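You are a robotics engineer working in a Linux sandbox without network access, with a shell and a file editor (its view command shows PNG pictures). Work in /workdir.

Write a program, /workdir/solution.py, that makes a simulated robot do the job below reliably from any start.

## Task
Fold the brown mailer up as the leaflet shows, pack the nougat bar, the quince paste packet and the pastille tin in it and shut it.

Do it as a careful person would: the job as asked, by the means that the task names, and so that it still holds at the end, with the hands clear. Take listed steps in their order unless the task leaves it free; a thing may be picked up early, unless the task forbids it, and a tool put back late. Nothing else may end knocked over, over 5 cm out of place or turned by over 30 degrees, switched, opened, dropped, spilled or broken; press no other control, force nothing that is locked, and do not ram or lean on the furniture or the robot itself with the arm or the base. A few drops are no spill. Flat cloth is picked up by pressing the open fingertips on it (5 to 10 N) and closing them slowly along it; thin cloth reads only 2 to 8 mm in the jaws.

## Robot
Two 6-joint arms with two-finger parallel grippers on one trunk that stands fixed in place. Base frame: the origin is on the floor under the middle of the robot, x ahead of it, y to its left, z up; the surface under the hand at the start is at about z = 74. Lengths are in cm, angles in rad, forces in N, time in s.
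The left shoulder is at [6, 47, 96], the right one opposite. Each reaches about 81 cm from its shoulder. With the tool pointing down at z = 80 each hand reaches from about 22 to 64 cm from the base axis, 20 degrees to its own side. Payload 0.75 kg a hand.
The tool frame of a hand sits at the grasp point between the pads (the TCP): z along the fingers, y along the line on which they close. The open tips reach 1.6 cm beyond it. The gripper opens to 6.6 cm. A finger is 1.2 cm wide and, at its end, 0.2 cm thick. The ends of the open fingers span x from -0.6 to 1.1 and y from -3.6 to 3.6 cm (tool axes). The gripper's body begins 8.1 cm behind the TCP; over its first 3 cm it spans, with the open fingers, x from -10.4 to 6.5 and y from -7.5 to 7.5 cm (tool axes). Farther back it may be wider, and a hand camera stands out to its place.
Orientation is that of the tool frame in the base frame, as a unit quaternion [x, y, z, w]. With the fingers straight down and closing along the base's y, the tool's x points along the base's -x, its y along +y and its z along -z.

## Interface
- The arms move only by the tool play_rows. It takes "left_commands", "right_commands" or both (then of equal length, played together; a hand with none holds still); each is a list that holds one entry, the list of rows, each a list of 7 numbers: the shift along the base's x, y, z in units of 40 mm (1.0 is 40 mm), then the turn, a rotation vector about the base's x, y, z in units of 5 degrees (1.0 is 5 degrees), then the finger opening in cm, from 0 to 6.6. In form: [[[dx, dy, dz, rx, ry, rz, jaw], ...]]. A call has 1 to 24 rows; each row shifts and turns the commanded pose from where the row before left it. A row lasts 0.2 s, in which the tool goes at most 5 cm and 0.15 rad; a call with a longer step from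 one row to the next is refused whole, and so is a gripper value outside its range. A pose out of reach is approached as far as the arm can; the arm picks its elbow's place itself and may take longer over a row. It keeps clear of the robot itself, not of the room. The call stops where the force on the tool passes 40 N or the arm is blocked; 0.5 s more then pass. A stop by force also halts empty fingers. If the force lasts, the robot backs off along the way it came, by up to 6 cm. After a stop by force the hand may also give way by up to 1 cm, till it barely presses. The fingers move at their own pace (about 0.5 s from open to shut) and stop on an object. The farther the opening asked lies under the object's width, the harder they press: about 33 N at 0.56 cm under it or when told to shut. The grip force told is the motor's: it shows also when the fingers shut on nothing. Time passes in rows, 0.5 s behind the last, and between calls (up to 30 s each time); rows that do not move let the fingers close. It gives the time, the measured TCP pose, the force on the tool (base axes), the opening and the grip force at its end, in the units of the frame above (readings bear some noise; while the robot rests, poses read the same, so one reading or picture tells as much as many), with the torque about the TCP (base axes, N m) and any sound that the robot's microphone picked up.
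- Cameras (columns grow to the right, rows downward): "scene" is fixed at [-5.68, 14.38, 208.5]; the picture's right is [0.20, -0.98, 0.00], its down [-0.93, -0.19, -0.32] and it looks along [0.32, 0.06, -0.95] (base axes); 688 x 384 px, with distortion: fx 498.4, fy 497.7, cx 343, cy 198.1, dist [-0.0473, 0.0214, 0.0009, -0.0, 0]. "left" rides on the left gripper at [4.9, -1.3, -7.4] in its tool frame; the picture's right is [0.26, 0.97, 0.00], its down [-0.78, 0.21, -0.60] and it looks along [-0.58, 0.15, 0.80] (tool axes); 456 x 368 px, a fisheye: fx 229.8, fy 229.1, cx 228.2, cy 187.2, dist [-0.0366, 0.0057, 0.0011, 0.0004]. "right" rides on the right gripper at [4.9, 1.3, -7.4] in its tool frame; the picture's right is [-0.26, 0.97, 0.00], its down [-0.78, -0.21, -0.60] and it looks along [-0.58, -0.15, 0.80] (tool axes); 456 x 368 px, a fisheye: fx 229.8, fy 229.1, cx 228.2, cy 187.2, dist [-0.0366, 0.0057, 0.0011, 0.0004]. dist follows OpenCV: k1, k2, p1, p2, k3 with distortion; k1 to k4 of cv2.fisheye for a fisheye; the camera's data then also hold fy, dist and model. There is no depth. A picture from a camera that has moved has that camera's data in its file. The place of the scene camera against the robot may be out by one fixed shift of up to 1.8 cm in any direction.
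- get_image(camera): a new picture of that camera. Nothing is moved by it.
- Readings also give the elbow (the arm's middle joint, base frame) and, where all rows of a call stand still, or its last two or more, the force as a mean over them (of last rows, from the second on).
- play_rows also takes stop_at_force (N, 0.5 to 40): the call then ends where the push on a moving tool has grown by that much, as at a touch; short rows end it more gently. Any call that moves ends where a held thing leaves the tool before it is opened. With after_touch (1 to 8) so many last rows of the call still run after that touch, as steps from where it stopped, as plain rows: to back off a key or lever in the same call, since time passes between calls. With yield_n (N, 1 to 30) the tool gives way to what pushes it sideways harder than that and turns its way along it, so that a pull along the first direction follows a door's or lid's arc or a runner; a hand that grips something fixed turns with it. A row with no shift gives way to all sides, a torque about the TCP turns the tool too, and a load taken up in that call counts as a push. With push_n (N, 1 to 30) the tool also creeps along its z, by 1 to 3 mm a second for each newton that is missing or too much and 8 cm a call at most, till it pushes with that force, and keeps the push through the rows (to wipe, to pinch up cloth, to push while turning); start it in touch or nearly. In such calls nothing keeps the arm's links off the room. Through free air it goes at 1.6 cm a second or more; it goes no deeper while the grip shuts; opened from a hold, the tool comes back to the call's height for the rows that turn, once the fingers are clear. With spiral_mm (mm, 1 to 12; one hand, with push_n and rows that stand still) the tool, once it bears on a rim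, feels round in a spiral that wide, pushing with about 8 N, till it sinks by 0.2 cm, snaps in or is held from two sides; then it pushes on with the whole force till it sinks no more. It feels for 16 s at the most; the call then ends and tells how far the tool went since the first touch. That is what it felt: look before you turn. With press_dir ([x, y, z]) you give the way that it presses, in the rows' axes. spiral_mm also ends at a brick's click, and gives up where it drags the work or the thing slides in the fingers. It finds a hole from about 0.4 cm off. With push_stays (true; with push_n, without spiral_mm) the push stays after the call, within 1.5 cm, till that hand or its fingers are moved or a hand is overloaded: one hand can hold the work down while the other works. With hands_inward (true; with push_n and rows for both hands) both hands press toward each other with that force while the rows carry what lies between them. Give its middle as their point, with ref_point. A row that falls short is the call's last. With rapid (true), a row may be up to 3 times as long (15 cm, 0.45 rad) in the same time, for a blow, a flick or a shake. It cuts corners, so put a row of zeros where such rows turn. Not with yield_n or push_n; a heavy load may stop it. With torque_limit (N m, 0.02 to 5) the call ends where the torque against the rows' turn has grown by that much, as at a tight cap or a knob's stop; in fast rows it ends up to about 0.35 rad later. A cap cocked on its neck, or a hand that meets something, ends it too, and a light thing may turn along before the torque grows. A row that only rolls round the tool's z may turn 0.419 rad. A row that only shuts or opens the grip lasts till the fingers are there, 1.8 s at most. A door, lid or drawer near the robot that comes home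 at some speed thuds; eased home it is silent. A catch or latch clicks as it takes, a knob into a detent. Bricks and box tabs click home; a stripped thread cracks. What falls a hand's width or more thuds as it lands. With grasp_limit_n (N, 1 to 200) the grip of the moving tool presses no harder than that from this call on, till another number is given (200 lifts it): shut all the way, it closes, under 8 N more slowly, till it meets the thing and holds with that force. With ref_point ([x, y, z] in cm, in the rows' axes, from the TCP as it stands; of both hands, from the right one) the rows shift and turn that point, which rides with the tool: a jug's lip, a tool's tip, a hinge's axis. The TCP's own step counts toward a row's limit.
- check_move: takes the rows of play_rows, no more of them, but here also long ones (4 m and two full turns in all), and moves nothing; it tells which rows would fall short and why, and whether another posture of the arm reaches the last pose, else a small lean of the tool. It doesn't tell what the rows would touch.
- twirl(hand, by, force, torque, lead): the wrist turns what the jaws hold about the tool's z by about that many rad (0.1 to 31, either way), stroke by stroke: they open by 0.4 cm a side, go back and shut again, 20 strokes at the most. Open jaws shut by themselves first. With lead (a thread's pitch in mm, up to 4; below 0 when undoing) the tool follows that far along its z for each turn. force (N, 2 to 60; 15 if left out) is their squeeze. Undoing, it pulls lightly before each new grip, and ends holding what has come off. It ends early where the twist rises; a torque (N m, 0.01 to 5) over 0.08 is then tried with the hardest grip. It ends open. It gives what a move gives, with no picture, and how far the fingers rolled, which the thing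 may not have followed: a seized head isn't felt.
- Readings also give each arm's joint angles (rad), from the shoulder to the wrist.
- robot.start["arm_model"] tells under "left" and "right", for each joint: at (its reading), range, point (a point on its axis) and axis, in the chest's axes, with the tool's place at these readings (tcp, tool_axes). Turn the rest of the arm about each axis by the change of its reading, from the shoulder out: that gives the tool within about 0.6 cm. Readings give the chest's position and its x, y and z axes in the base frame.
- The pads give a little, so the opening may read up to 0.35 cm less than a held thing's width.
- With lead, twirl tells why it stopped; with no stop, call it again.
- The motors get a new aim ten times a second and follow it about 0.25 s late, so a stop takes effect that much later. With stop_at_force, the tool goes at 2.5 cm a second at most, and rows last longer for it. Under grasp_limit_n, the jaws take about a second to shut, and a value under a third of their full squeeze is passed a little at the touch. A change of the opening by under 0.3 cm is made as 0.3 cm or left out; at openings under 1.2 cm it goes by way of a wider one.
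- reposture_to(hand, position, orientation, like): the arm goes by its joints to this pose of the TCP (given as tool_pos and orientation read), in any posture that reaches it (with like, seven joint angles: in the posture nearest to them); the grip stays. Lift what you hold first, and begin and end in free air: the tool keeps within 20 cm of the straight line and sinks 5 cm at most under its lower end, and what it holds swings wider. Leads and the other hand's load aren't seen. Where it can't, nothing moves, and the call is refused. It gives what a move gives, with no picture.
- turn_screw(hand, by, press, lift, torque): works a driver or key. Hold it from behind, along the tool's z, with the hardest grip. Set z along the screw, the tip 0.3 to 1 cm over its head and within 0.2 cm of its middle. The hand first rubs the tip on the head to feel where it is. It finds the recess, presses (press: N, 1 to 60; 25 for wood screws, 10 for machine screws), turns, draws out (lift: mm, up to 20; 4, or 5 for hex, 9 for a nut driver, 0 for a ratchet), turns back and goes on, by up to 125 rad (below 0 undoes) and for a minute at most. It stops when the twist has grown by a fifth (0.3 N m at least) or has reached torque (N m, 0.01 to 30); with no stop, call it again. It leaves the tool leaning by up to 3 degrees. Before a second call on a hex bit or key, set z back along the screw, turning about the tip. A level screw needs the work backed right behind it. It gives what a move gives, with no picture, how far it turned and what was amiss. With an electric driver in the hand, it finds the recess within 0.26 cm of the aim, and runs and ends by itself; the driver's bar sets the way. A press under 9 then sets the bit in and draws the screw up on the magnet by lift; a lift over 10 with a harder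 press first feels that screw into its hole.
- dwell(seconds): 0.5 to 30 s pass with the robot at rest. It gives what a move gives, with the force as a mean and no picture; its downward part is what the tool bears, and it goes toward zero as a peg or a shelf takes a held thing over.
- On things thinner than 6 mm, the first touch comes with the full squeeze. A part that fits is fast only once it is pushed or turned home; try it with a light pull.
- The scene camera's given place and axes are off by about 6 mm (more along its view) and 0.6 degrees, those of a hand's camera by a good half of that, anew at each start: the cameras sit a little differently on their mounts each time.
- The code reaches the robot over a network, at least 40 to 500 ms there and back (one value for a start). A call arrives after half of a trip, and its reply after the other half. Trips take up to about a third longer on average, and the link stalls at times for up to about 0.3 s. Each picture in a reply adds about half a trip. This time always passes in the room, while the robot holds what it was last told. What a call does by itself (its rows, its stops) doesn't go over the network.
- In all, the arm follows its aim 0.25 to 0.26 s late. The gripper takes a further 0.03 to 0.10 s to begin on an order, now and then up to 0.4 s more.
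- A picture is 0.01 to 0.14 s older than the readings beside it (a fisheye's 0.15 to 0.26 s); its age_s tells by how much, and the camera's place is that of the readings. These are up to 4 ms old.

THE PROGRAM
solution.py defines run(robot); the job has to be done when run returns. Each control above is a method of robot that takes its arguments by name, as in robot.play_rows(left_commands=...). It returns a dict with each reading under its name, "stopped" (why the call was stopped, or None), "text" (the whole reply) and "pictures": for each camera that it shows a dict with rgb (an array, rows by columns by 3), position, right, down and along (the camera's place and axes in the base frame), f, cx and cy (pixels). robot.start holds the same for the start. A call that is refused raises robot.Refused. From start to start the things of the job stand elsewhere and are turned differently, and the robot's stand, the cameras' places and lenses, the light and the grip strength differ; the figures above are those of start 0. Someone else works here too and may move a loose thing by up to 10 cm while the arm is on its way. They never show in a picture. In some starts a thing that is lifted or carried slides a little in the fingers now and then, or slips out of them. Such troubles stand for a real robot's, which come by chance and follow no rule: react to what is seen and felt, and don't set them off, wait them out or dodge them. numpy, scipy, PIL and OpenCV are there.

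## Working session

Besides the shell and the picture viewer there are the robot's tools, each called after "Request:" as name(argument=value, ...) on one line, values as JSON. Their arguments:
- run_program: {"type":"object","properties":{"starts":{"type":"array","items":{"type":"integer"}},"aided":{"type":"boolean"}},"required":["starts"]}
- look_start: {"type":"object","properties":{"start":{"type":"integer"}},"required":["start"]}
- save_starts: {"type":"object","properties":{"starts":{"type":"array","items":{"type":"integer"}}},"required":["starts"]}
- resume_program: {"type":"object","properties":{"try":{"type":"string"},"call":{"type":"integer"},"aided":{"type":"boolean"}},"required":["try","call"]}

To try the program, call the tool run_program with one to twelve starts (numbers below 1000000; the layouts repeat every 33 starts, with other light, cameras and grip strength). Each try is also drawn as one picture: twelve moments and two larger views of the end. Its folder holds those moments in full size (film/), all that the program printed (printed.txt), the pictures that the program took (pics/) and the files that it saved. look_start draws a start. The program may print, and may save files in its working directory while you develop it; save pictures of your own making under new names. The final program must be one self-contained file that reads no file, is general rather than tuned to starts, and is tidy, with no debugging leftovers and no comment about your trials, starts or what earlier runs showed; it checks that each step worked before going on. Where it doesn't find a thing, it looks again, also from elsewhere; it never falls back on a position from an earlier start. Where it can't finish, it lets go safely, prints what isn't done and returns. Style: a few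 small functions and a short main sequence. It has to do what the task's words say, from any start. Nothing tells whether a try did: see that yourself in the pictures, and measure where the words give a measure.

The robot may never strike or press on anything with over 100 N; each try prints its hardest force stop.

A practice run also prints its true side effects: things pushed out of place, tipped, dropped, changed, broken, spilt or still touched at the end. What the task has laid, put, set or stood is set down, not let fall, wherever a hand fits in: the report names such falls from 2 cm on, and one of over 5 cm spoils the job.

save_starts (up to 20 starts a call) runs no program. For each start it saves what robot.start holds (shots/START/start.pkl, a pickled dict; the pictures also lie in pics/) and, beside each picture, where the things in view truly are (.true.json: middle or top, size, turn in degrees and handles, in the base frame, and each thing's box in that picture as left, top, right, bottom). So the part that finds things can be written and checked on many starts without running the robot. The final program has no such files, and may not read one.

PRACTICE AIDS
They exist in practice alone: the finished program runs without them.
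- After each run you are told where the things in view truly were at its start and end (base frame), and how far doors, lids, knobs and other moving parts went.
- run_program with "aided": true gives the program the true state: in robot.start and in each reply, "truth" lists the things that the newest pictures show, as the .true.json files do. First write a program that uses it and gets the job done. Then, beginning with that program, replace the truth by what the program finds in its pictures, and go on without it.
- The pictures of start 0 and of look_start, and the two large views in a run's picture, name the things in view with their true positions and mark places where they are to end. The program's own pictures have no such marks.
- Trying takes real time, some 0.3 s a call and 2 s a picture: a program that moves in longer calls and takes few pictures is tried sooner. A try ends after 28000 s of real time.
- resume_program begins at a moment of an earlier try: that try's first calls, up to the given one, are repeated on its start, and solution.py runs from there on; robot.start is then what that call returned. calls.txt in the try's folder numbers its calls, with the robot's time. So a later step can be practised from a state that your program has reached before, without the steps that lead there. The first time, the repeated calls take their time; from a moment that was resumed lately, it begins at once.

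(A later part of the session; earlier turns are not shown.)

Request:
run_program(starts=[6,26], aided=true)

```text
start 6: the program ran to its end; ended at 110 s after 79 calls; force stops 0; side effects: treat box is still touched; picture: runs/018_start6/film.png
truly, at the start (base frame, cm): brown mailer middle [34.0, 12.4, 74.1], turned -94.0 degrees; nougat bar middle [26.1, 46.5, 74.8], turned 12.0 degrees; brown mailer inside top [34.4, 12.4, 74.3], turned -94.0 degrees; quince paste packet middle [24.4, -17.4, 74.8], turned -137.0 degrees; pastille tin middle [40.6, 44.3, 74.8], turned 46.0 degrees; brown mailer right outer wall middle [33.2, -0.1, 74.1], turned to -0.0 degrees (shut 90.0, open 0.0); brown mailer right front ear middle [24.5, 1.5, 74.1], turned to -0.0 degrees (shut 90.0, open 0.0); brown mailer right wall top middle [33.0, -3.7, 74.1], turned to 0.0 degrees (shut 90.0, open 0.0); brown mailer right inner wall middle [32.7, -7.2, 74.1], turned to 0.0 degrees (shut 90.0, open 0.0); brown mailer front wall middle [25.1, 13.0, 74.1], turned to 0.0 degrees (shut 90.0, open 0.0); brown mailer right back ear middle [42.0, 0.4, 74.1], turned to 0.0 degrees (shut 90.0, open 0.0); brown mailer back wall middle [42.9, 11.9, 74.1], turned to -0.0 degrees (shut 90.0, open 0.0); brown mailer left inner wall middle [35.3, 32.1, 74.1], turned to 0.0 degrees (shut 90.0, open 0.0); brown mailer right lid wing middle [51.0, 0.7, 74.1], turned to 0.0 degrees (shut 90.0, open 0.0); brown mailer left front ear middle [26.0, 24.5, 74.1], turned to -0.0 degrees (shut 90.0, open 0.0); brown mailer left outer wall middle [34.8, 25.0, 74.1], turned to -0.0 degrees (shut 90.0, open 0.0)
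truly, at the end (base frame, cm): brown mailer middle [44.5, -0.3, 74.1], turned -69.0 degrees; nougat bar middle [26.1, 46.5, 74.8], turned 12.0 degrees; brown mailer inside top [44.9, -0.2, 74.3], turned -69.0 degrees; quince paste packet middle [24.4, -17.4, 74.8], turned -137.0 degrees; pastille tin middle [40.6, 44.3, 74.8], turned 46.0 degrees; brown mailer back wall middle [52.8, 2.8, 74.2], turned to 0.0 degrees (shut 90.0, open 0.0); brown mailer front wall middle [36.2, -3.5, 74.2], turned to 0.5 degrees (shut 90.0, open 0.0); brown mailer right front ear middle [40.4, -14.2, 74.2], turned to 0.0 degrees (shut 90.0, open 0.0); brown mailer left outer wall middle [40.0, 11.4, 74.2], turned to 0.1 degrees (shut 90.0, open 0.0); brown mailer left back ear middle [48.6, 13.5, 74.2], turned to 0.1 degrees (shut 90.0, open 0.0); brown mailer right outer wall middle [49.0, -12.1, 74.2], turned to 0.0 degrees (shut 90.0, open 0.0); brown mailer left front ear middle [32.2, 7.3, 74.2], turned to 0.0 degrees (shut 90.0, open 0.0); brown mailer right back ear middle [56.8, -8.0, 74.2], turned to 0.0 degrees (shut 90.0, open 0.0); brown mailer left wall top middle [38.7, 14.8, 74.2], turned to 0.1 degrees (shut 90.0, open 0.0); brown mailer lid middle [61.0, 5.9, 74.2], turned to -0.0 degrees (shut 90.0, open 0.0); brown mailer right wall top middle [50.3, -15.5, 74.2], turned to 0.2 degrees (shut 90.0, open 0.0)
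truly, parts that move: brown mailer right outer wall turns from 90 (shut) to 0 (open) degrees: -0 at the start, -0 to -0 on the way, 0 at the end; brown mailer right front ear turns from 90 (shut) to 0 (open) degrees: -0 at the start, -0 to -0 on the way, 0 at the end; brown mailer right wall top turns from 90 (shut) to 0 (open) degrees: 0 at the start, 0 to 0.2 on the way, 0.2 at the end; brown mailer right inner wall turns from 90 (shut) to 0 (open) degrees: 0 at the start, 0 to 0 on the way, 0 at the end; brown mailer front wall turns from 90 (shut) to 0 (open) degrees: 0 at the start, 0 to 8.1 on the way, 0.5 at the end; brown mailer right back ear turns from 90 (shut) to 0 (open) degrees: 0 at the start, 0 to 0 on the way, 0 at the end; brown mailer back wall turns from 90 (shut) to 0 (open) degrees: -0 at the start, -0 to -0 on the way, 0 at the end; brown mailer left inner wall turns from 90 (shut) to 0 (open) degrees: 0 at the start, 0 to 0 on the way, -0 at the end

start 26: the program ran to its end; ended at 130 s after 98 calls; force stops 6, the hardest at 40 N; side effects: treat box is still touched; treat box front is still touched; picture: runs/018_start26/film.png
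truly, at the start (base frame, cm): brown mailer middle [35.4, 8.8, 74.1], turned -106.0 degrees; nougat bar middle [24.3, 36.8, 74.8], turned -24.0 degrees; brown mailer inside top [35.8, 8.7, 74.3], turned -106.0 degrees; quince paste packet middle [24.2, -23.4, 74.8], turned -14.0 degrees; pastille tin middle [45.0, 44.9, 74.8], turned -174.0 degrees; brown mailer right outer wall middle [31.8, -3.3, 74.1], turned to -0.0 degrees (shut 90.0, open 0.0); brown mailer right back ear middle [40.6, -4.7, 74.1], turned to 0.0 degrees (shut 90.0, open 0.0); brown mailer right wall top middle [30.8, -6.7, 74.1], turned to 0.0 degrees (shut 90.0, open 0.0); brown mailer right inner wall middle [29.8, -10.1, 74.1], turned to 0.0 degrees (shut 90.0, open 0.0); brown mailer left inner wall middle [41.0, 27.7, 74.1], turned to 0.0 degrees (shut 90.0, open 0.0); brown mailer right front ear middle [23.7, 0.2, 74.1], turned to -0.0 degrees (shut 90.0, open 0.0); brown mailer back wall middle [43.9, 6.3, 74.1], turned to -0.0 degrees (shut 90.0, open 0.0); brown mailer right lid wing middle [49.3, -6.4, 74.1], turned to 0.0 degrees (shut 90.0, open 0.0); brown mailer left wall top middle [40.0, 24.3, 74.1], turned to 0.0 degrees (shut 90.0, open 0.0); brown mailer left front ear middle [30.2, 22.3, 74.1], turned to -0.0 degrees (shut 90.0, open 0.0); brown mailer left outer wall middle [38.9, 20.9, 74.1], turned to -0.0 degrees (shut 90.0, open 0.0)
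truly, at the end (base frame, cm): brown mailer middle [51.6, 3.3, 74.2], turned -65.0 degrees; nougat bar middle [24.3, 36.8, 74.8], turned -24.0 degrees; brown mailer inside top [51.9, 3.5, 74.3], turned -65.0 degrees; quince paste packet middle [24.2, -23.4, 74.8], turned -14.0 degrees; pastille tin middle [45.0, 44.9, 74.8], turned -174.0 degrees; brown mailer front wall middle [46.5, 1.0, 77.4], turned to 91.3 degrees (shut 90.0, open 0.0); brown mailer right front ear middle [50.2, -9.7, 77.3], turned to -27.1 degrees (shut 90.0, open 0.0); brown mailer right outer wall middle [56.9, -8.1, 74.2], turned to 0.0 degrees (shut 90.0, open 0.0); brown mailer left front ear middle [40.7, 10.7, 77.3], turned to -27.1 degrees (shut 90.0, open 0.0); brown mailer back wall middle [59.7, 7.1, 74.2], turned to -0.0 degrees (shut 90.0, open 0.0); brown mailer left outer wall middle [46.3, 14.7, 74.2], turned to 0.0 degrees (shut 90.0, open 0.0); brown mailer right wall top middle [58.4, -11.4, 74.2], turned to 0.1 degrees (shut 90.0, open 0.0); brown mailer left back ear middle [54.7, 17.4, 74.2], turned to 0.1 degrees (shut 90.0, open 0.0); brown mailer left wall top middle [44.7, 18.0, 74.2], turned to 0.1 degrees (shut 90.0, open 0.0); brown mailer right back ear middle [64.4, -3.4, 74.2], turned to 0.1 degrees (shut 90.0, open 0.0); brown mailer right inner wall middle [59.9, -14.6, 74.2], turned to -0.0 degrees (shut 90.0, open 0.0)
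truly, parts that move: brown mailer right outer wall turns from 90 (shut) to 0 (open) degrees: -0 at the start, -0 to 0.1 on the way, 0 at the end; brown mailer right back ear turns from 90 (shut) to 0 (open) degrees: 0 at the start, 0 to 0.1 on the way, 0.1 at the end; brown mailer right wall top turns from 90 (shut) to 0 (open) degrees: 0 at the start, 0 to 0.1 on the way, 0.1 at the end; brown mailer right inner wall turns from 90 (shut) to 0 (open) degrees: 0 at the start, 0 to 0 on the way, -0 at the end; brown mailer left inner wall turns from 90 (shut) to 0 (open) degrees: 0 at the start, 0 to 0 on the way, -0 at the end; brown mailer right front ear turns from 90 (shut) to 0 (open) degrees: -0 at the start, -46.9 to -0 on the way, -27.1 at the end; brown mailer back wall turns from 90 (shut) to 0 (open) degrees: -0 at the start, -0 to -0 on the way, -0 at the end; brown mailer right lid wing turns from 90 (shut) to 0 (open) degrees: 0 at the start, 0 to 0 on the way, 0 at the end
```

```bash
cd /workdir; for s in 6 26; do cut -c1-170 runs/018_start$s/log.txt | grep -v "^press\|^dragged\|look"; done
```

```text
== place call 0 t 0
calib 1156 [ 0.16  0.04  0.   -0.09] [ 1.58  0.21  0.13 -3.97 -1.77  3.01] [-0.63  0.27 -0.67  0.79  1.7  -0.52]
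== front call 30 t 39.2
hold l [-0.2  2.7  0.2] e [-0.7  0.2  0. ] F [12. -7. 17.] box[-0.5  0.7 -1. ] 
down r [ 5.  -9.6  1.5] e [ 0.  -0.1  0. ] F [ 10. -12.  10.] box[-0.2 -0.1 -0.7] 
in r [ 4.8 -9.1  1.5] e [-0.2 -0.4  0.1] F [ 10. -15.  11.] box[-0.2 -0.1 -0.7] 
ease r [ 5.3 -7.8  2.3] e [ 0.3 -0.  -1.1] F [ 6. -7. -1.] box[-0.6  0.  -1.7] 
rise r [ 5.1 -5.3  4.3] e [ 0.1 -0.  -0.6] F [ 8. -9.  2.] box[-0.6  0.  -1.7] 
off r [  4.4 -11.1   3.6] e [-0.  -0.3 -0.2] F [-5.  6. -0.] box[-0.2 -0.1  0.2] 
down r [ 4.9 -9.3  1.5] e [-0.1  0.2  0. ] F [ 5. -8. 12.] box[-0.3 -0.1  0.1] 
in r [ 4.8 -9.2  1.5] e [-0.2 -0.4  0.1] F [ 15. -25.  22.] box[-0.3 -0.1  0.1] 
ease r [ 5.  -8.8  1.8] e [ 0.  -0.  -1.6] F [  7. -14.  -1.] box[-0.4 -0.1 -0.9] F=4
rise r [ 5.3 -8.1  2.4] e [ 0.3 -0.  -2.5] F [  7. -14.  -4.] box[-0.8 -0.2 -2.9] F=8
rise r [ 5.1 -5.6  4.5] e [ 0.1 -0.  -1.9] F [ 3. -6. -4.] box[-0.9 -0.2 -2.9] 
off r [  4.3 -11.2   3.9] e [-0.1 -0.1  0.1] F [-3.  4.  2.] box[-0.2 -0.1 -0.6] 
down r [ 5.  -9.5  1.5] e [-0.  0.  0.] F [  8. -13.   9.] box[-0.3 -0.2 -0.5] 
in r [ 4.9 -9.1  1.5] e [-0.1 -0.4  0.1] F [ 10. -18.  12.] box[-0.3 -0.2 -0.5] 
ease r [ 5.1 -8.7  2. ] e [ 0.1 -0.  -1.4] F [  8. -15.  -0.] box[-0.4 -0.2 -1.5] F=5
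rise r [ 5.2 -6.9  3.5] e [ 0.2  0.  -1.4] F [ 3. -6. -3.] box[-0.5 -0.2 -1.5] 
rise r [ 5.  -3.9  6.1] e [-0.   0.  -0.4] F [  8. -12.   2.] box[-0.5 -0.2 -1.5] 
off r [  4.4 -11.    4.6] e [-0.3 -0.4  0.8] F [-2.  3.  5.] box[-0.2 -0.2 -0.4] 
FAILED scoop
time 109.2
== place call 0 t 0
calib 1175 [-0.02 -0.78 -0.   -0.98] [ 0.83  0.48 -0.97  0.54 -0.11 -1.36] [-0.63 -0.45  1.08 -1.44  1.64  2.32]
== front call 31 t 39.6
hold l [-0.4  3.   0.2] e [-0.9  0.5  0. ] F [14. -7. 17.] box[-0.6  0.6  0.4] 
down r [ 5.  -9.5  1.4] e [-0.  0.  0.] F [ 0. -2. -0.] box[-0.1 -0.1  0.9] 
in r [ 4.6 -8.9  1.4] e [-0.4 -0.1  0.1] F [ 11. -17.  15.] box[-0.4 -0.1  0.9] 
ease r [ 5.2 -7.9  2. ] e [ 0.2 -0.  -1.4] F [ 4. -4. -1.] box[-0.6 -0.  -0.1] 
rise r [ 4.9 -5.6  4. ] e [-0.1  0.  -0.8] F [ 6. -7.  1.] box[-0.6 -0.  -0.1] 
off r [  4.5 -10.8   4.1] e [-0.1  0.   0.4] F [-8.  8. -6.] box[-0.  -0.1  0.7] 
down r [ 5.  -9.3  1.5] e [-0.   0.2  0. ] F [-4.  2. -0.] box[-0.1 -0.1  0.6] 
in r [ 4.7 -9.1  1.4] e [-0.3 -0.4  0. ] F [ 10. -17.  15.] box[-0.1 -0.1  0.6] 
ease r [ 4.9 -8.9  1.8] e [-0.1 -0.  -1.6] F [  6. -12.  -2.] box[-0.3 -0.1 -0.4] F=5
rise r [ 5.2 -8.3  2.4] e [ 0.2 -0.  -2.5] F [  6. -12.  -4.] box[-0.6 -0.1 -1.4] F=11
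rise r [ 5.3 -7.3  3.4] e [ 0.3 -0.  -3. ] F [  6. -13.  -6.] box[-1.2 -0.3 -2.4] F=21
rise r [ 5.  -5.6  5.1] e [-0.  -0.  -2.8] F [ 3. -9. -4.] box[-1.5 -0.5 -3.4] F=42
off r [  4.1 -12.    4.5] e [-0.2  0.   0.8] F [-2.  3.  4.] box[-0.  -0.2 -0.1] F=18
front 55 r [ 5.  -6.5  4.9] e [-0.   0.  -0.5] F [ 2. -7. -6.] box[-0.  -0.2 -0.1] F=50
front 90 r [ 5.  -3.7  5.7] e [-0.   0.3 -0.3] F [  7. -14.   4.] box[-0.  -0.2 -0.1] F=94
front 130 r [ 5.  -0.9  4.2] e [-0.   0.2 -0.3] F [  7. -14.   5.] box[-0.  -0.2 -0.1] Rfe=-2 Lfe=-2 F=136
front 145 r [4.9 0.  4. ] e [-0.1  0.2  0.5] F [ 13. -29.  16.] box[-0.3 -0.3 -1.1] Rfe=-9 Lfe=-9 F=139
STOP stopped in row 7 (right hand): the force on the tool passed its limit at 40 N (the readings are from after the stop) (hand on the other arm); the commanded pose is n
front 156 r [4.8 0.5 4. ] e [0. 0. 0.] F [-4.  7.  5.] box[-0.7 -0.5 -2.1] Rfe=-11 Lfe=-11 F=140
STOP stopped in row 4 (right hand): the force on the tool passed its limit at 40 N (the readings are from after the stop) (hand on the other arm); the commanded pose is n
front 167 r [4.1 2.3 3.7] e [0. 0. 0.] F [-2.  2.  6.] box[-1.6 -1.6 -5.1] Rfe=-18 Lfe=-18 F=145
STOP stopped in row 11 (right hand): the force on the tool passed its limit at 40 N (the readings are from after the stop) (hand on the other arm); the commanded pose is 
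front 178 r [3.8 3.6 3.4] e [0. 0. 0.] F [-5. 10.  6.] box[-2.4 -2.2 -8.1] Rfe=-30 Lfe=-30 F=149
front 188 r [3.7 3.8 2.5] e [-1.3  3.   2.7] F [  7. -15.  31.] box[-2.9 -2.6 -9.1] Rfe=-47 Lfe=-47 F=154
front 110 r [ 4.8 -1.6  2.9] e [-0.2  1.1 -2.6] F [-8. 13. -2.] box[ 0.1 -0.5 -0.1] Rfe=-33 Lfe=-33 F=146
front 60 r [ 4.8 -5.5  2.4] e [-0.2  0.7 -3.2] F [-8. 11. -5.] box[ 0.1 -0.5 -0.1] Rfe=-27 Lfe=-27 F=91
front 130 r [ 5.  -0.4  1.5] e [-0.   0.8 -3. ] F [  8. -13.   3.] box[-3.4 -1.8 -4.1] Rfe=-27 Lfe=-27 F=94
front 150 r [5.1 0.9 0.5] e [ 0.1  0.8 -2.6] F [  8. -16.   8.] box[-4.4 -2.2 -6.1] Rfe=-27 Lfe=-27 F=91
front 165 r [5.  1.5 0.4] e [-0.   0.9 -1.5] F [ 13. -28.  23.] box[-4.8 -2.5 -6.1] Rfe=-27 Lfe=-27 F=91
STOP stopped in row 6 (right hand): the force on the tool passed its limit at 40 N (the readings are from after the stop); the commanded pose is now the measured one
front 178 r [4.9 1.8 0.5] e [0. 0. 0.] F [-5.  9.  4.] box[-5.1 -2.7 -6.1] Rfe=-27 Lfe=-27 F=91
STOP stopped in row 6 (right hand): the force on the tool passed its limit at 40 N (the readings are from after the stop); the commanded pose is now the measured one
front 188 r [4.7 2.3 0.5] e [0. 0. 0.] F [-5.  8.  3.] box[-5.6 -3.  -6.1] Rfe=-27 Lfe=-27 F=91
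STOP stopped in row 3 (right hand): the force on the tool passed its limit at 40 N (the readings are from after the stop); the commanded pose is now the measured one
FAILED too many stops
time 130.3
```

```bash
cd /workdir && cut -c1-150 runs/012_start6/log.txt | head -70; grep -n "def \|push_n" runs/012_start6/solution.py | tail -20; grep -i "front wall" runs/018_start26/printed.txt | head -3; tail -32 runs/018_start26/calls.txt | cut -c1-160
```

```text
hold l p [-4.9  0.   0.6] e [ 0.5  0.4 -0.2] F [ -9. -10.  28.] box [34.4, 12.0, 74.1] -94 t0 
scoop pos 1.5 20 3
down r p [22.5 -0.   0.7] e [ 0.1 -0.  -0.4] F [ 5. -6.  6.] box [34.4, 12.0, 74.1] -94 t0 
in r p [21.1  0.1  0.6] e [ 1.1  0.6 -0.5] F [ 27. -14.  18.] box [34.5, 12.1, 74.1] -93 t0 
up 1.6 r p [21.1  0.1  0.7] e [ 1.1  0.5 -1.4] F [17. -7.  2.] box [34.5, 12.1, 74.1] -93 t0 
up 2.6 r p [21.2 -0.2  0.8] e [ 1.2  0.2 -2.4] F [ 6. -1. -6.] box [34.5, 12.1, 74.1] -93 t0 
up 3.6 r p [21.2 -0.2  1.4] e [ 1.3  0.2 -2.8] F [ 6.  1. -8.] box [34.5, 12.1, 74.1] -93 t0 Ro=2 Rt=1
up 4.6 r p [21.  -0.3  2.3] e [ 1.4  0.2 -2.8] F [ 9. -1. -8.] box [34.5, 12.1, 74.1] -93 t0 Ro=2 Rt=5 Ri=5
up 5.6 r p [20.6 -0.3  3.1] e [ 1.6  0.2 -3. ] F [12. -3. -7.] box [34.5, 12.1, 74.1] -93 t0 Rt=11 Ri=11
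up 6.4 r p [20.1 -0.1  4.1] e [ 1.6  0.3 -2.9] F [16. -6. -2.] box [34.5, 12.1, 74.1] -93 t0 Rt=14 Ri=19
off r p [22.4 -0.4  6.6] e [-0.   0.1 -1.8] F [-10.   7.  -5.] box [34.5, 12.1, 74.1] -93 t0 Ri=5
scoop pos 2.2 20 3
down r p [22.3  0.   0.7] e [-0.1  0.  -0.5] F [ 5. -4.  6.] box [34.5, 12.1, 74.1] -93 t0 Ri=5
STOP stopped in row 8 (right hand): the force on the tool passed its limit at 40 N (the readings are from after the stop); the commanded pose is now t
in r p [21.1  0.2  0.7] e [0. 0. 0.] F [-0.  3.  4.] box [34.6, 12.2, 74.1] -93 t0 Ri=5
up 1.6 r p [21.   0.2  1.5] e [-0.3  0.6 -0.6] F [10. -6.  2.] box [35.0, 14.2, 74.2] -93 t0 Ro=2 Ri=7
up 2.6 r p [21.4  0.1  1.4] e [ 0.1  0.5 -1.7] F [ 5. -2. -4.] box [35.0, 14.2, 74.2] -93 t0 Ri=7
up 3.6 r p [21.3 -0.   1.9] e [ 0.1  0.4 -2.3] F [ 3. -2. -8.] box [35.0, 14.2, 74.2] -93 t0 Ri=7
up 4.6 r p [21.   0.1  2.8] e [ 0.2  0.5 -2.3] F [ 3. -2. -7.] box [35.0, 14.2, 74.2] -93 t0 Ri=7
up 5.6 r p [20.5  0.1  3.8] e [ 0.1  0.5 -2.4] F [ 3. -1. -7.] box [35.0, 14.2, 74.2] -93 t0 Ri=7
up 6.4 r p [19.8  0.1  4.6] e [ 0.   0.5 -2.4] F [ 4. -1. -7.] box [35.0, 14.2, 74.2] -93 t0 Ri=7
off r p [23.   0.3  7. ] e [-0.8  0.7 -1.5] F [-10.   7.  -4.] box [35.0, 14.2, 74.2] -93 t0 Ri=7
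scoop force 8 45 0
down r p [23.8  0.3  0.7] e [-0.1  0.3 -0. ] F [ 3. -4. -1.] box [35.0, 14.2, 74.2] -93 t0 Ri=7
in r p [22.6  0.5  1.5] e [-1.1  0.9  0.9] F [10. -7.  5.] box [35.1, 15.4, 74.1] -92 t0 Rt=2 Ri=9
up 1.6 r p [22.7  0.7  1.7] e [-1.9  0.6  0. ] F [ 8. -4.  1.] box [35.4, 16.2, 74.1] -94 t0 Ro=1 Rt=2 Ri=9
up 2.6 r p [22.7  0.7  2.1] e [-3.1  0.3 -0.5] F [ 7. -2. -2.] box [36.1, 17.4, 74.1] -96 t0 Ro=3 Rt=3 Ri=9
up 3.6 r p [22.6  0.5  2.8] e [-4.3  0.1 -0.9] F [ 6. -2. -3.] box [36.7, 18.6, 74.1] -97 t0 Ro=4 Rt=4 Ri=11
up 4.6 r p [22.5  0.5  3.7] e [-5.6 -0.  -1. ] F [ 7. -2. -3.] box [37.2, 20.0, 74.1] -98 t0 Ro=6 Rt=6 Ri=13
up 5.6 r p [22.   0.8  4.9] e [-7.  -0.4 -0.7] F [ 8. -2. -2.] box [37.8, 21.4, 74.1] -100 t0 Ro=10 Rt=9 Ri=16
off r p [25.4  1.3  6.4] e [-7.6 -0.3 -0.8] F [-11.   5.  -7.] box [37.8, 21.4, 74.2] -100 t0 Ri=6
scoop pos 1.5 45 0
down r p [23.8  0.   0.4] e [-0.1  0.  -0.3] F [13. -7. 10.] box [37.8, 21.4, 74.2] -100 t0 Ri=6
in r p [22.7  0.6  0.4] e [ 0.4  0.7 -0.3] F [21. -6. 18.] box [38.5, 22.3, 74.2] -101 t0 Ri=6
up 1.6 r p [22.8  0.5  0.3] e [ 0.3  0.7 -1.3] F [7. 0. 2.] box [38.6, 22.4, 74.1] -101 t0 Ri=6
up 2.6 r p [23.   0.2  0.3] e [ 0.5  0.5 -2.4] F [-3.  4. -8.] box [38.6, 22.4, 74.1] -101 t0 Ri=6
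up 3.6 r p [22.9 -0.   1.1] e [ 0.5  0.2 -2.6] F [-4.  3. -8.] box [38.6, 22.4, 74.1] -101 t0 Ro=1 Ri=6
up 4.6 r p [22.8 -0.1  1.7] e [ 0.8  0.1 -2.9] F [ 3.  0. -6.] box [38.6, 22.4, 74.1] -101 t0 Ro=3 Rt=1 Ri=7
up 5.6 r p [22.5 -0.1  2.4] e [ 1.   0.2 -3.2] F [ 5. -1. -5.] box [38.6, 22.4, 74.2] -101 t0 Ro=3 Rt=5 Ri=11
up 6.4 r p [22.2 -0.1  3.3] e [ 0.9  0.3 -3.2] F [ 5. -0. -6.] box [38.8, 22.7, 74.1] -101 t0 Ro=3 Rt=9 Ri=16
off r p [25.2  0.1  5.8] e [-0.1  0.4 -2.2] F [-12.   4.  -8.] box [38.8, 22.8, 74.2] -101 t0 Ri=6
time 91.8
249:    def at(s,h): return s.B.T@(s.arm[h].pose()[0]-s.c)
250:    def aim(s,h): return s.B.T@(s.arm[h].aim[0]-s.c)
251:    def conv(s,path):
257:    def mv(s,h,*path,**kw): return s.move({h:s.conv(path)},**kw)
258:    def fly(s,h,p,R,jaw,*then,**kw):
260:    def press(s,h,depth):
268:    def hold(s,h,u,v,R,jaw=0,depth=0.9):
270:    def up(s,h,dz=9): s.mv(h,(s.aim(h)+Z*1.5,),step=0.7); s.mv(h,(s.aim(h)+Z*(dz-1.5),),free=True)
271:    def drag(s,h,x,y,yaw,R):
277:    def scoop(s,h,hinge,out,L,eye,top=72,pre=1.5,tilt=20,side=0,holder=None):
290:    def push(s,h,Q,R,now,to,L,rho=4.5):
293:def hold(b,h,u,v,R,n=20):
295:    b.mv(h,(None,),rest=5,push_n=n,press_dir=[0,0,-1],push_stays=True); b.show('hold',h); b.sync()
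296:def scoop(b,h,hinge,out,L,eye,mode,N,tilt=20,jaw=3,top=32):
300:    b.mv(h,(None,),rest=3,push_n=2,press_dir=[0,0,-1]); b.show('down',h); z=(b.at(h)-off)[2]
303:        kw=dict(push_n=N,press_dir=list(b.B@-O),lead=False); b.mv(h,(None,),rest=5,**kw); b.show('in',h); r=L-0.3
311:def side(b,trials):
318:    def chain(a,f,d=4.0): return np.array([9.33,0.135])+polar(6.5,a)+polar(0.66,a+f/2)+polar(d,a+f)+polar(0.25,a+f-90)
319:    def W(a,f,jaw=0,tilt=25,d=4.0):
335:def run(robot):
67 91.3 s play_rows
68 93.7 s play_rows
69 93.8 s get_image
70 96.1 s play_rows
71 96.2 s get_image
72 98.5 s play_rows
73 98.5 s get_image
74 100.8 s play_rows
75 100.9 s get_image
76 102.9 s play_rows
77 103.2 s get_image
78 104.6 s play_rows
79 104.6 s get_image
80 107.5 s play_rows
81 107.6 s get_image
82 110.8 s play_rows
83 111.0 s get_image
84 114.5 s play_rows
85 114.5 s get_image
86 116.8 s play_rows
87 116.9 s get_image
88 120.4 s play_rows
89 120.5 s get_image
90 122.8 s play_rows
91 122.8 s get_image
92 125.1 s play_rows
93 125.2 s get_image
94 126.9 s play_rows
95 127.0 s get_image
96 128.8 s play_rows
97 128.8 s get_image
98 130.3 s play_rows
```

View /workdir/runs/018_start26/film.png

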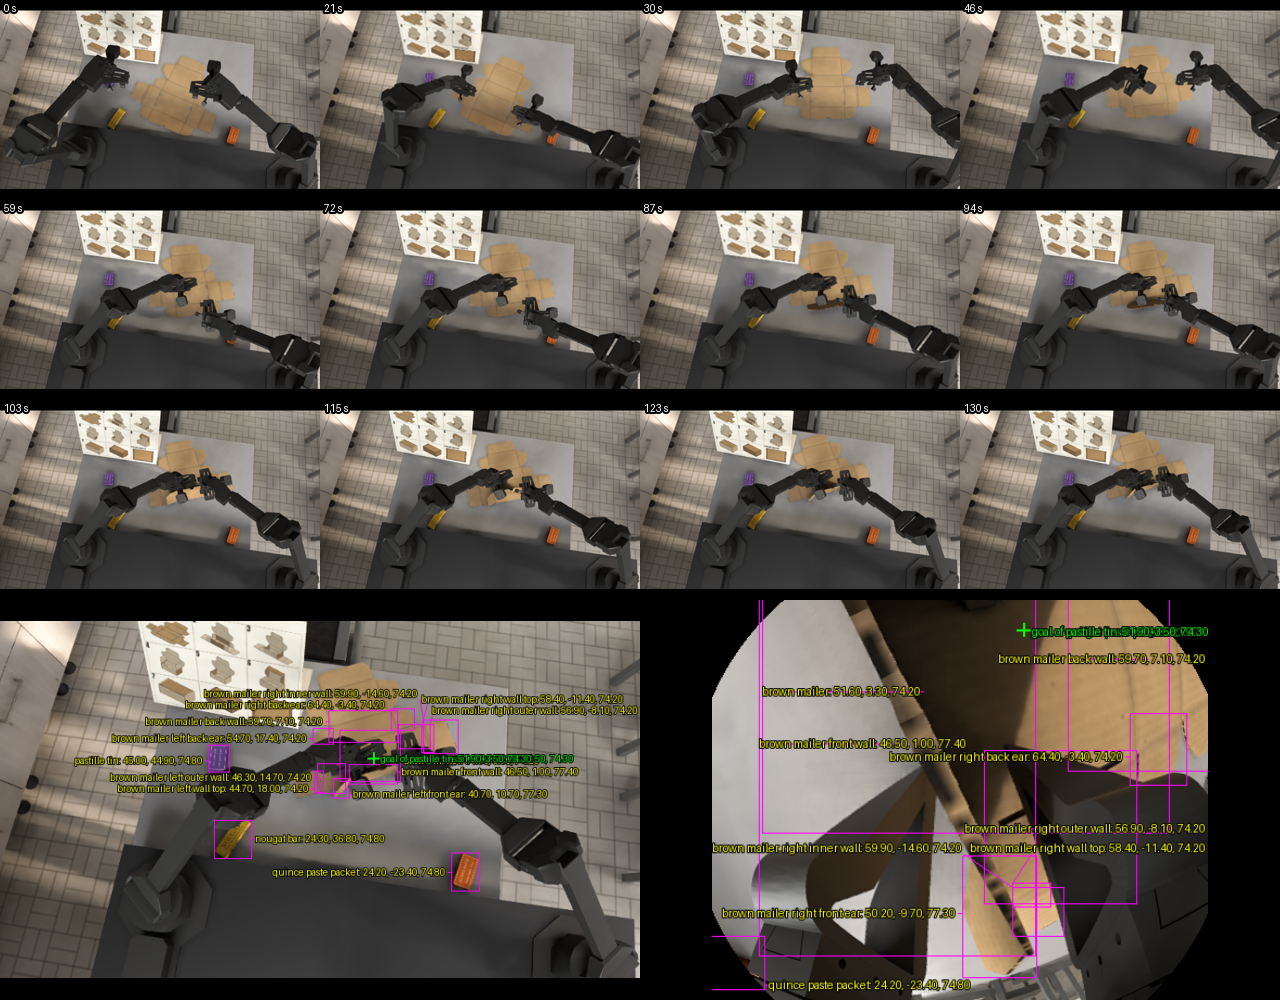

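```bash
cd /workdir && cut -c1-150 runs/012_start0/log.txt | sed 's/box \[[^]]*\]//' | head -90; sed -n 296,334p runs/012_start0/solution.py
```

```text
hold l p [-5.3  0.1  0.3] e [ 0.5  0.3 -0.5] F [-13.  -7.  24.]  -79 t0 
scoop force 6 20 3
down r p [22.3  0.1  0.8] e [-0.1  0.  -0.4] F [ 3. -4.  5.]  -79 t0 
in r p [21.4 -0.1  0.7] e [ 0.4  0.  -0.5] F [ 12. -12.   8.]  -79 t0 
up 1.6 r p [21.4 -0.1  0.8] e [ 0.4  0.  -1.4] F [ 7. -4. -2.]  -79 t0 
up 2.6 r p [21.3 -0.1  1. ] e [ 0.3  0.  -2.1] F [12. -3. -4.]  -79 t0 Ro=2
up 3.6 r p [21.2 -0.1  1.4] e [ 0.4  0.  -2.8] F [14. -0. -6.]  -79 t0 Ro=2 Rt=1 Ri=1
up 4.6 r p [21.  -0.   2.2] e [ 0.5  0.1 -2.9] F [18. -4. -5.]  -79 t0 Rt=6 Ri=8
up 5.6 r p [20.5  0.   3.6] e [ 0.5  0.1 -2.6] F [17. -5. -1.]  -79 t0 Rt=12 Ri=15
up 6.4 r p [19.7  0.1  5.1] e [ 0.2  0.2 -1.9] F [11. -1.  1.]  -79 t0 Rt=12 Ri=30
off r p [22.1  0.1  6.7] e [-1.3  0.2 -1.8] F [-6.  9. -5.]  -79 t0 Ro=3 Ri=13
under r p [22.5 -0.3  0.6] e [-0.1 -0.3 -0. ] F [ 3. -7.  6.]  -79 t0 Ro=3 Ri=13
lift r p [21.4  0.3  2.1] e [ 0.4  0.4 -0.1] F [ 8. -4. -3.]  -79 t0 Rt=8 Ri=26
5,45 r p [19.   0.5  4.2] e [-0.2  0.6  0.3] F [ 3. -1. -5.]  -79 t0 Rt=13 Ri=55
  rest r p [21.4  0.3  3.9] e [-0.3  0.4  0.1] F [-6.  9. -6.]  -79 t0 Ro=5 Rt=4 Ri=32
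25,40 r p [17.5  0.5  6.9] e [-0.2  0.6  0. ] F [ 3.  0. -7.]  -79 t0 Ro=13 Rt=11 Ri=56
50,35 r p [14.1  0.4  9.7] e [-0.3  0.5  0.1] F [ 2. -1. -7.]  -79 t0 Ro=36 Rt=11 Ri=57
  rest r p [21.4  0.4  4. ] e [-0.3  0.5  0.1] F [-5. 10. -6.]  -79 t0 Ro=14 Rt=1 Ri=30
75,35 r p [ 9.4  0.4 11.1] e [-0.5  0.5  0.2] F [  9. -10.   1.]  -79 t0 Ro=70 Rt=7 Ri=46
  rest r p [21.3  0.3  3.9] e [-0.4  0.4  0.1] F [-5.  9. -5.]  -79 t0 Ro=23 Rt=1 Ri=30
95,35 r p [ 5.7  0.3 10.5] e [-0.5  0.4  0.1] F [ 10. -10.   0.]  -79 t0 Ro=94 Rt=5 Ri=40
  rest r p [21.5  0.5  3.9] e [-0.2  0.6  0. ] F [-4. 10. -6.]  -79 t0 Ro=44 Rt=1 Ri=30
115,35 r p [2.2 0.3 8.7] e [-0.6  0.4 -0. ] F [ 11. -10.   1.]  -79 t0 Ro=114 Rt=5 Ri=40
130,35 r p [0.1 0.3 6.6] e [-0.6  0.4 -0.1] F [ 11. -10.   3.]  -79 t0 Ro=130 Rt=4 Ri=37
  rest r p [16.3  0.5  9.7] e [-0.5  0.7  0. ] F [-7. 11. -4.]  -79 t0 Ro=66 Rt=2 Ri=30
open r p [6.9 0.3 6.3] e [-0.7  0.4  0.2] F [ 9. -9.  2.]  -79 t0 Ro=118 Rt=4 Ri=37
f105 jaw 5.8 5.81 r p [6.9 0.2 5.4] e [-0.7  0.4  0.2] F [-2.  2.  4.]  -79 t0 Ro=125 Rt=4 Ri=38
f120 jaw 4.9 5.0 r p [6.8 0.3 4.8] e [-0.7  0.5  0.3] F [ 10. -10.   3.]  -79 t0 Ro=134 Rt=3 Ri=31
f135 jaw 3.9 3.92 r p [7.1 0.3 4.1] e [-0.6  0.5  0.2] F [10. -9.  3.]  -79 t0 Ro=138 Rt=2 Ri=30
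f150 jaw 3.1 3.11 r p [7.3 0.2 3.6] e [-0.7  0.4  0.3] F [ 12. -10.   4.]  -79 t0 Ro=138 Rt=2 Ri=30
f165 jaw 2.2 2.24 r p [7.8 0.3 3.1] e [-0.6  0.4  0.2] F [ 13. -10.   3.]  -79 t0 Ro=136 Rt=1 Ri=30
f180 jaw 1.2 1.15 r p [8.6 0.3 2.3] e [-0.3  0.4 -0.3] F [-13.  12.  -3.]  -79 t0 Ro=128 Rt=1 Ri=30
squeeze 0.28 r p [8.7 0.2 2.3] e [-0.3  0.4 -0.3] F [ 3. -2. -5.]  -79 t0 Ro=118 Rt=1 Ri=30
opened r p [9.  0.5 2.4] e [ 0.   0.6 -0.2] F [ 4. -1. -1.]  -79 t0 Ro=140 Ri=29
up r p [ 8.3  0.1 11.1] e [-0.6  0.3 -0.6] F [ 1. -1. -6.]  -79 t0 Ro=96 Ri=29
time 106.5
def scoop(b,h,hinge,out,L,eye,mode,N,tilt=20,jaw=3,top=32):
    O=np.array([*out,0.]); H=np.array([*hinge,0.]); print('scoop',mode,N,tilt,jaw)
    R=tool(-O[:2],tilt,eye); off=R[:,1]*(jaw/2+.1)*np.sign(R[2,1]); Q=lambda r,z:H+O*r+Z*z+off
    b.fly(h,Q(L+1,6),R,jaw); b.mv(h,(Q(L+1,0.6),),free=True,rest=1)
    b.mv(h,(None,),rest=3,push_n=2,press_dir=[0,0,-1]); b.show('down',h); z=(b.at(h)-off)[2]
    if mode=='force':
        b.mv(h,(Q(L-0.3,0.6),),step=0.4,lead=False)
        kw=dict(push_n=N,press_dir=list(b.B@-O),lead=False); b.mv(h,(None,),rest=5,**kw); b.show('in',h); r=L-0.3
    else:
        kw=dict(lead=False); r=L-N; b.mv(h,(Q(r,0.6),),step=0.4,**kw); b.show('in',h)
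    for zz in (1.6,2.6,3.6,4.6,5.6,6.4):
        hgt=max(0,zz-2.2); b.mv(h,(Q(r-(L-np.sqrt(L*L-hgt*hgt)),zz),),step=0.3,**kw); b.show(f'up {zz}',h)
        if (b.at(h)-off)[2]-z>L*np.sin(np.radians(top)): break
    b.mv(h,(b.aim(h)+O*4+Z*1.5,),step=0.5,lead=False); b.show('off',h)
    b.mv(h,(b.aim(h)+Z*3,),free=True); b.sync()
def side(b,trials):
    h='right'
    hold(b,'left',-5,0,tool((1,0),15,(0,-1))); b.img('left'); b.img('scene')
    for t in trials:
        scoop(b,h,(16.5,0),(1,0),6.42,(0,-1),*t); A=b.ang()
        if A['Ro']*2+A['Rt']+A['Ri']>14: break
    else: return
    def chain(a,f,d=4.0): return np.array([9.33,0.135])+polar(6.5,a)+polar(0.66,a+f/2)+polar(d,a+f)+polar(0.25,a+f-90)
    def W(a,f,jaw=0,tilt=25,d=4.0):
        R=tool((-1,0),tilt,(0,-1)); p=chain(a,f,d); return (np.array([p[0],0,p[1]])+R[:,1]*np.sign(R[0,1])*(jaw/2+0.1),R,jaw)
    b.fly(h,(24,0,7),tool((-1,0),45,(0,-1)),0); b.mv(h,((24,0,0.6),),((22.6,0,0.6),),free=True,step=1); b.show('under',h); b.mv(h,((21,0,2.2),),step=0.5); b.show('lift',h)
    seq=[(5,45),(25,40),(50,35),(75,35),(95,35),(115,35),(130,35)]
    for k,(a,f) in enumerate(seq):
        b.mv(h,*[W(*s) for s in seq[max(0,k-4):k+1]],step=0.9); b.show(f'{a},{f}',h)
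        if k in (0,2,3,4,6):
            b.mv(h,*[W(*s) for s in seq[max(0,k-4):k][::-1]],(W(*seq[max(0,k-4)])[0]+[2.5,0,0],),step=1.2); b.show('  rest',h)
        if k in(2,6): b.img('left'); b.img(h)
    b.mv(h,*[W(*s) for s in seq[2:4]],W(85,50,4),W(90,55,6.6),W(92,75,6.6),W(92,90,6.6,20),step=0.7); b.show('open',h)
    for f,tilt in ((105,20),(120,15),(135,10),(150,5),(165,0),(180,0)):
        p=chain(90,f); jaw=min(6.6,(np.interp(f,(105,135),(10.3,9.6))-p[0])/np.cos(np.radians(tilt)))
        b.mv(h,W(90,f,jaw,tilt),step=0.4); b.show(f'f{f} jaw {jaw:.1f} {b.arm[h].opening}',h)
        if f in(120,180): b.img('left'); b.img(h)
    b.mv(h,(None,None,0.3),rest=3); b.show(f'squeeze {b.arm[h].opening}',h)
    b.mv(h,(None,None,4),rest=3); b.show('opened',h); b.up(h); b.show('up',h); b.img('left'); b.img(h)
```

```bash
cd /workdir && for s in 6 26; do cut -c1-150 runs/016_start$s/log.txt | grep -v "look\|^press\|^drag"; done | head -90
```

```text
== place call 0 t 0
{'stopped': None, 'text': 'taken', 'taken': '', 'truth': '..', 'pictures': '..'} ['position', 'right', 'down', 'along', 'f', 'cx', 'cy', 'fy', 'dist',
calib 1149 [ 0.13  0.04  0.   -0.1 ] [ 1.59  0.2   0.17 -3.95 -1.81  3.  ] [-0.6   0.27 -0.65  0.8   1.69 -0.49]
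== wing call 17 t 27.4
hold l [ 6.7 15.4  0.2] e [-0.3  0.4  0. ] F [  9. -11.  21.] box[-0.   0.3 -0.4] 
down r [12.  18.6  3. ] e [-0.2  0.1  0. ] F [  5. -18.   7.] box[-0.1 -0.1 -0.7] 
in r [11.9 18.8  2.9] e [0.4 0.3 0.1] F [ 11. -15.  11.] box[-0.1 -0.1 -0.7] 
ease r [11.7 19.   3. ] e [-0.   0.5 -1.4] F [ 12. -14.   3.] box[-0.1  0.  -0.7] 
rise r [11.7 19.1  3.2] e [ 0.   0.6 -2.7] F [10. -2. -3.] box[-0.1  0.  -0.7] Rw=3
rise r [11.5 19.4  3.7] e [-0.   0.9 -3.7] F [13. -3. -5.] box[-0.2  0.1 -0.7] Rw=8
rise r [ 8.2 18.1  5.5] e [ 0.  -0.4 -3.3] F [ 2. -3. -6.] box[-0.3  0.2 -1.7] 
off r [13.5 17.9  4.6] e [ 0.1 -0.1 -0.4] F [-7. 16. -8.] box[ 0.1 -0.  -0.5] 
down r [12.2 18.6  3. ] e [-0.1  0.1  0. ] F [-1. 10.  9.] box[ 0.1  0.  -0.5] 
in r [11.9 19.   3. ] e [0.4 0.5 0.1] F [ 12. -19.  12.] box[ 0.1  0.  -0.5] 
ease r [11.8 19.2  2.9] e [ 0.   0.7 -1.4] F [ 12. -13.   2.] box[-0.   0.  -0.5] 
rise r [11.7 19.3  3.2] e [ 0.   0.8 -2.7] F [12. -9. -2.] box[-0.   0.1 -0.5] Rw=3
rise r [11.6 19.4  3.6] e [ 0.   0.9 -3.8] F [12.  4. -5.] box[-0.   0.1 -0.5] Rw=7
rise r [10.6 19.9  6. ] e [ 0.   1.4 -2.9] F [13. -4. -0.] box[-0.3  0.4 -1.5] Rw=32
off r [12.5 16.8  4.1] e [-0.9 -0.6 -0.9] F [-2.  8. -1.] box[ 0.  0. -0.] Rw=14
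hold l [ 6.1 -1.6  0.5] e [-0.9  0.4  0. ] F [12. -6. 22.] box[ 0.1  0.8 -1. ] Rw=14
under r [ 9.1 16.1  3. ] e [0.3 0.1 0.1] F [  8. -16.   5.] box[ 0.1  0.9 -2. ] Rw=23
under r [ 5.8 15.5  3. ] e [0.9 1.1 0.2] F [7. 2. 4.] box[-0.1  0.9 -3. ] B=5 Rw=35
== back1 call 52 t 92.0
back 30 r [ 6.6 11.4  6.6] e [ 0.3  0.4 -0.2] F [-0.  7. -0.] box[-0.1  0.9 -2. ] B=27 Rw=20 lid=3
back 55 r [7.1 7.3 7.1] e [ 0.3  0.4 -0.3] F [ -1.  16. -10.] box[ 0.3  1.2 -0. ] B=47 Rw=20 lid=3
back 75 r [6.9 4.9 7.1] e [0.  0.7 0.1] F [-2. 15. -8.] box[0.3 1.3 1. ] B=66 Rw=20 lid=3
pinch r [6.5 7.  6.4] e [-0.5 -0.3  0.3] F [-6.  8. -6.] box[0.6 0.5 2.7] B=69 Rw=8
hold l [19.9  0.4  0.4] e [-0.1  0.4  0. ] F [ 12. -12.  19.] box[0.5 1.2 1.7] B=68 Rw=8 lid=5
== back2 call 66 t 119.7
back 100 r [8.1 1.9 6.1] e [-0.1  0.2  0.3] F [  5. -10.   6.] box[2.8 1.6 8.7]t3 B=67 Rw=18 Lfe=2 Lo=2
back 120 r [9.4 1.4 5.1] e [0.1 0.7 0.6] F [ 7. -8.  7.] box[3.3 1.6 9.7] Ro=2 Rbe=-23 B=77 Rw=18
back 140 r [10.   1.5  5.1] e [-0.1  1.3  1.8] F [ 8. -6.  5.] box[3.3 1.6 9.7] Rbe=-48 B=88 Rw=18
back 130 r [9.9 0.7 4.1] e [0.1 0.3 0.3] F [-2.  5.  3.] box[ 3.9  1.6 11.7]t1 Rbe=-43 B=82 Rw=18
back 100 r [8.1 1.5 5.4] e [-0.2 -0.2 -0.3] F [ -5.  11. -10.] box[ 3.9  1.5 11.7]t4 Rbe=-23 B=56 Rw=18 Lo=2
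back 75 r [6.6 4.2 6.8] e [-0.2 -0.  -0.1] F [ -1.  11. -10.] box[ 3.9  1.4 11.7]t9 Rbe=-22 B=42 Li=3 Rw=22 Lo=3 Lt=4
back 55 r [6.4 6.7 7.6] e [-0.4 -0.2  0.2] F [  4. -11.   6.] box[ 3.9  1.2 11.7]t13 Rbe=-31 B=40 Li=5 Rw=20 Lo=3 Lt=5
out r [19.7  7.  13.4] e [-0.1  0.1 -0.1] F [-3. 11. -7.] box[ 3.9  1.6 11.7]t2 Rbe=-19 B=40? Rw=20 Lfe=2 Lo=2
== end call 80 t 143.1
time 143.1
== place call 0 t 0
{'stopped': None, 'text': 'taken', 'taken': '', 'truth': '..', 'pictures': '..'} ['position', 'right', 'down', 'along', 'f', 'cx', 'cy', 'fy', 'dist',
calib 1171 [-0.13 -0.72 -0.   -1.01] [ 0.87  0.31 -0.7   0.53 -0.2  -1.33] [-0.49 -0.57  1.2  -1.42  1.64  2.49]
  LOST
== front call 18 t 27.9
hold l [6.3 5.3 0.3] e [-0.7  0.7  0. ] F [ 10. -10.  21.] box[-0.6  0.9  0. ] 
  LOST
STOP ["row 1 (row 1: the arm would meet the robot's body; short by 0.4 cm and 0.035 rad)"]
STOP ["row 1 (row 1: the arm would meet the robot's body; short by 0.5 cm and 0.035 rad)"]
down r [  5.4 -12.1   1.2] e [0. 0. 0.] F [-3.  0.  5.] box[0. 0. 0.] 
STOP ["row 1 (row 1: the arm would meet the robot's body; short by 0.6 cm and 0.035 rad)"]
in r [  5.4 -12.1   1.2] e [0. 0. 0.] F [ 2. -2.  5.] box[0. 0. 0.] 
STOP ["row 1 (row 1: the arm would meet the robot's body; short by 0.4 cm and 0.035 rad)"]
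ease r [  5.3 -12.1   1.1] e [0. 0. 0.] F [-2.  1.  9.] box[0. 0. 0.] 
STOP ["row 1 (row 1: the arm would meet the robot's body; short by 0.4 cm and 0.035 rad)"]
rise r [  5.2 -12.2   1.1] e [0. 0. 0.] F [-3. -0.  7.] box[0. 0. 0.] 
STOP ["row 1 (row 1: the arm would meet the robot's body; short by 0.3 cm and 0.035 rad)"]
FAILED too many stops
time 51.4
```

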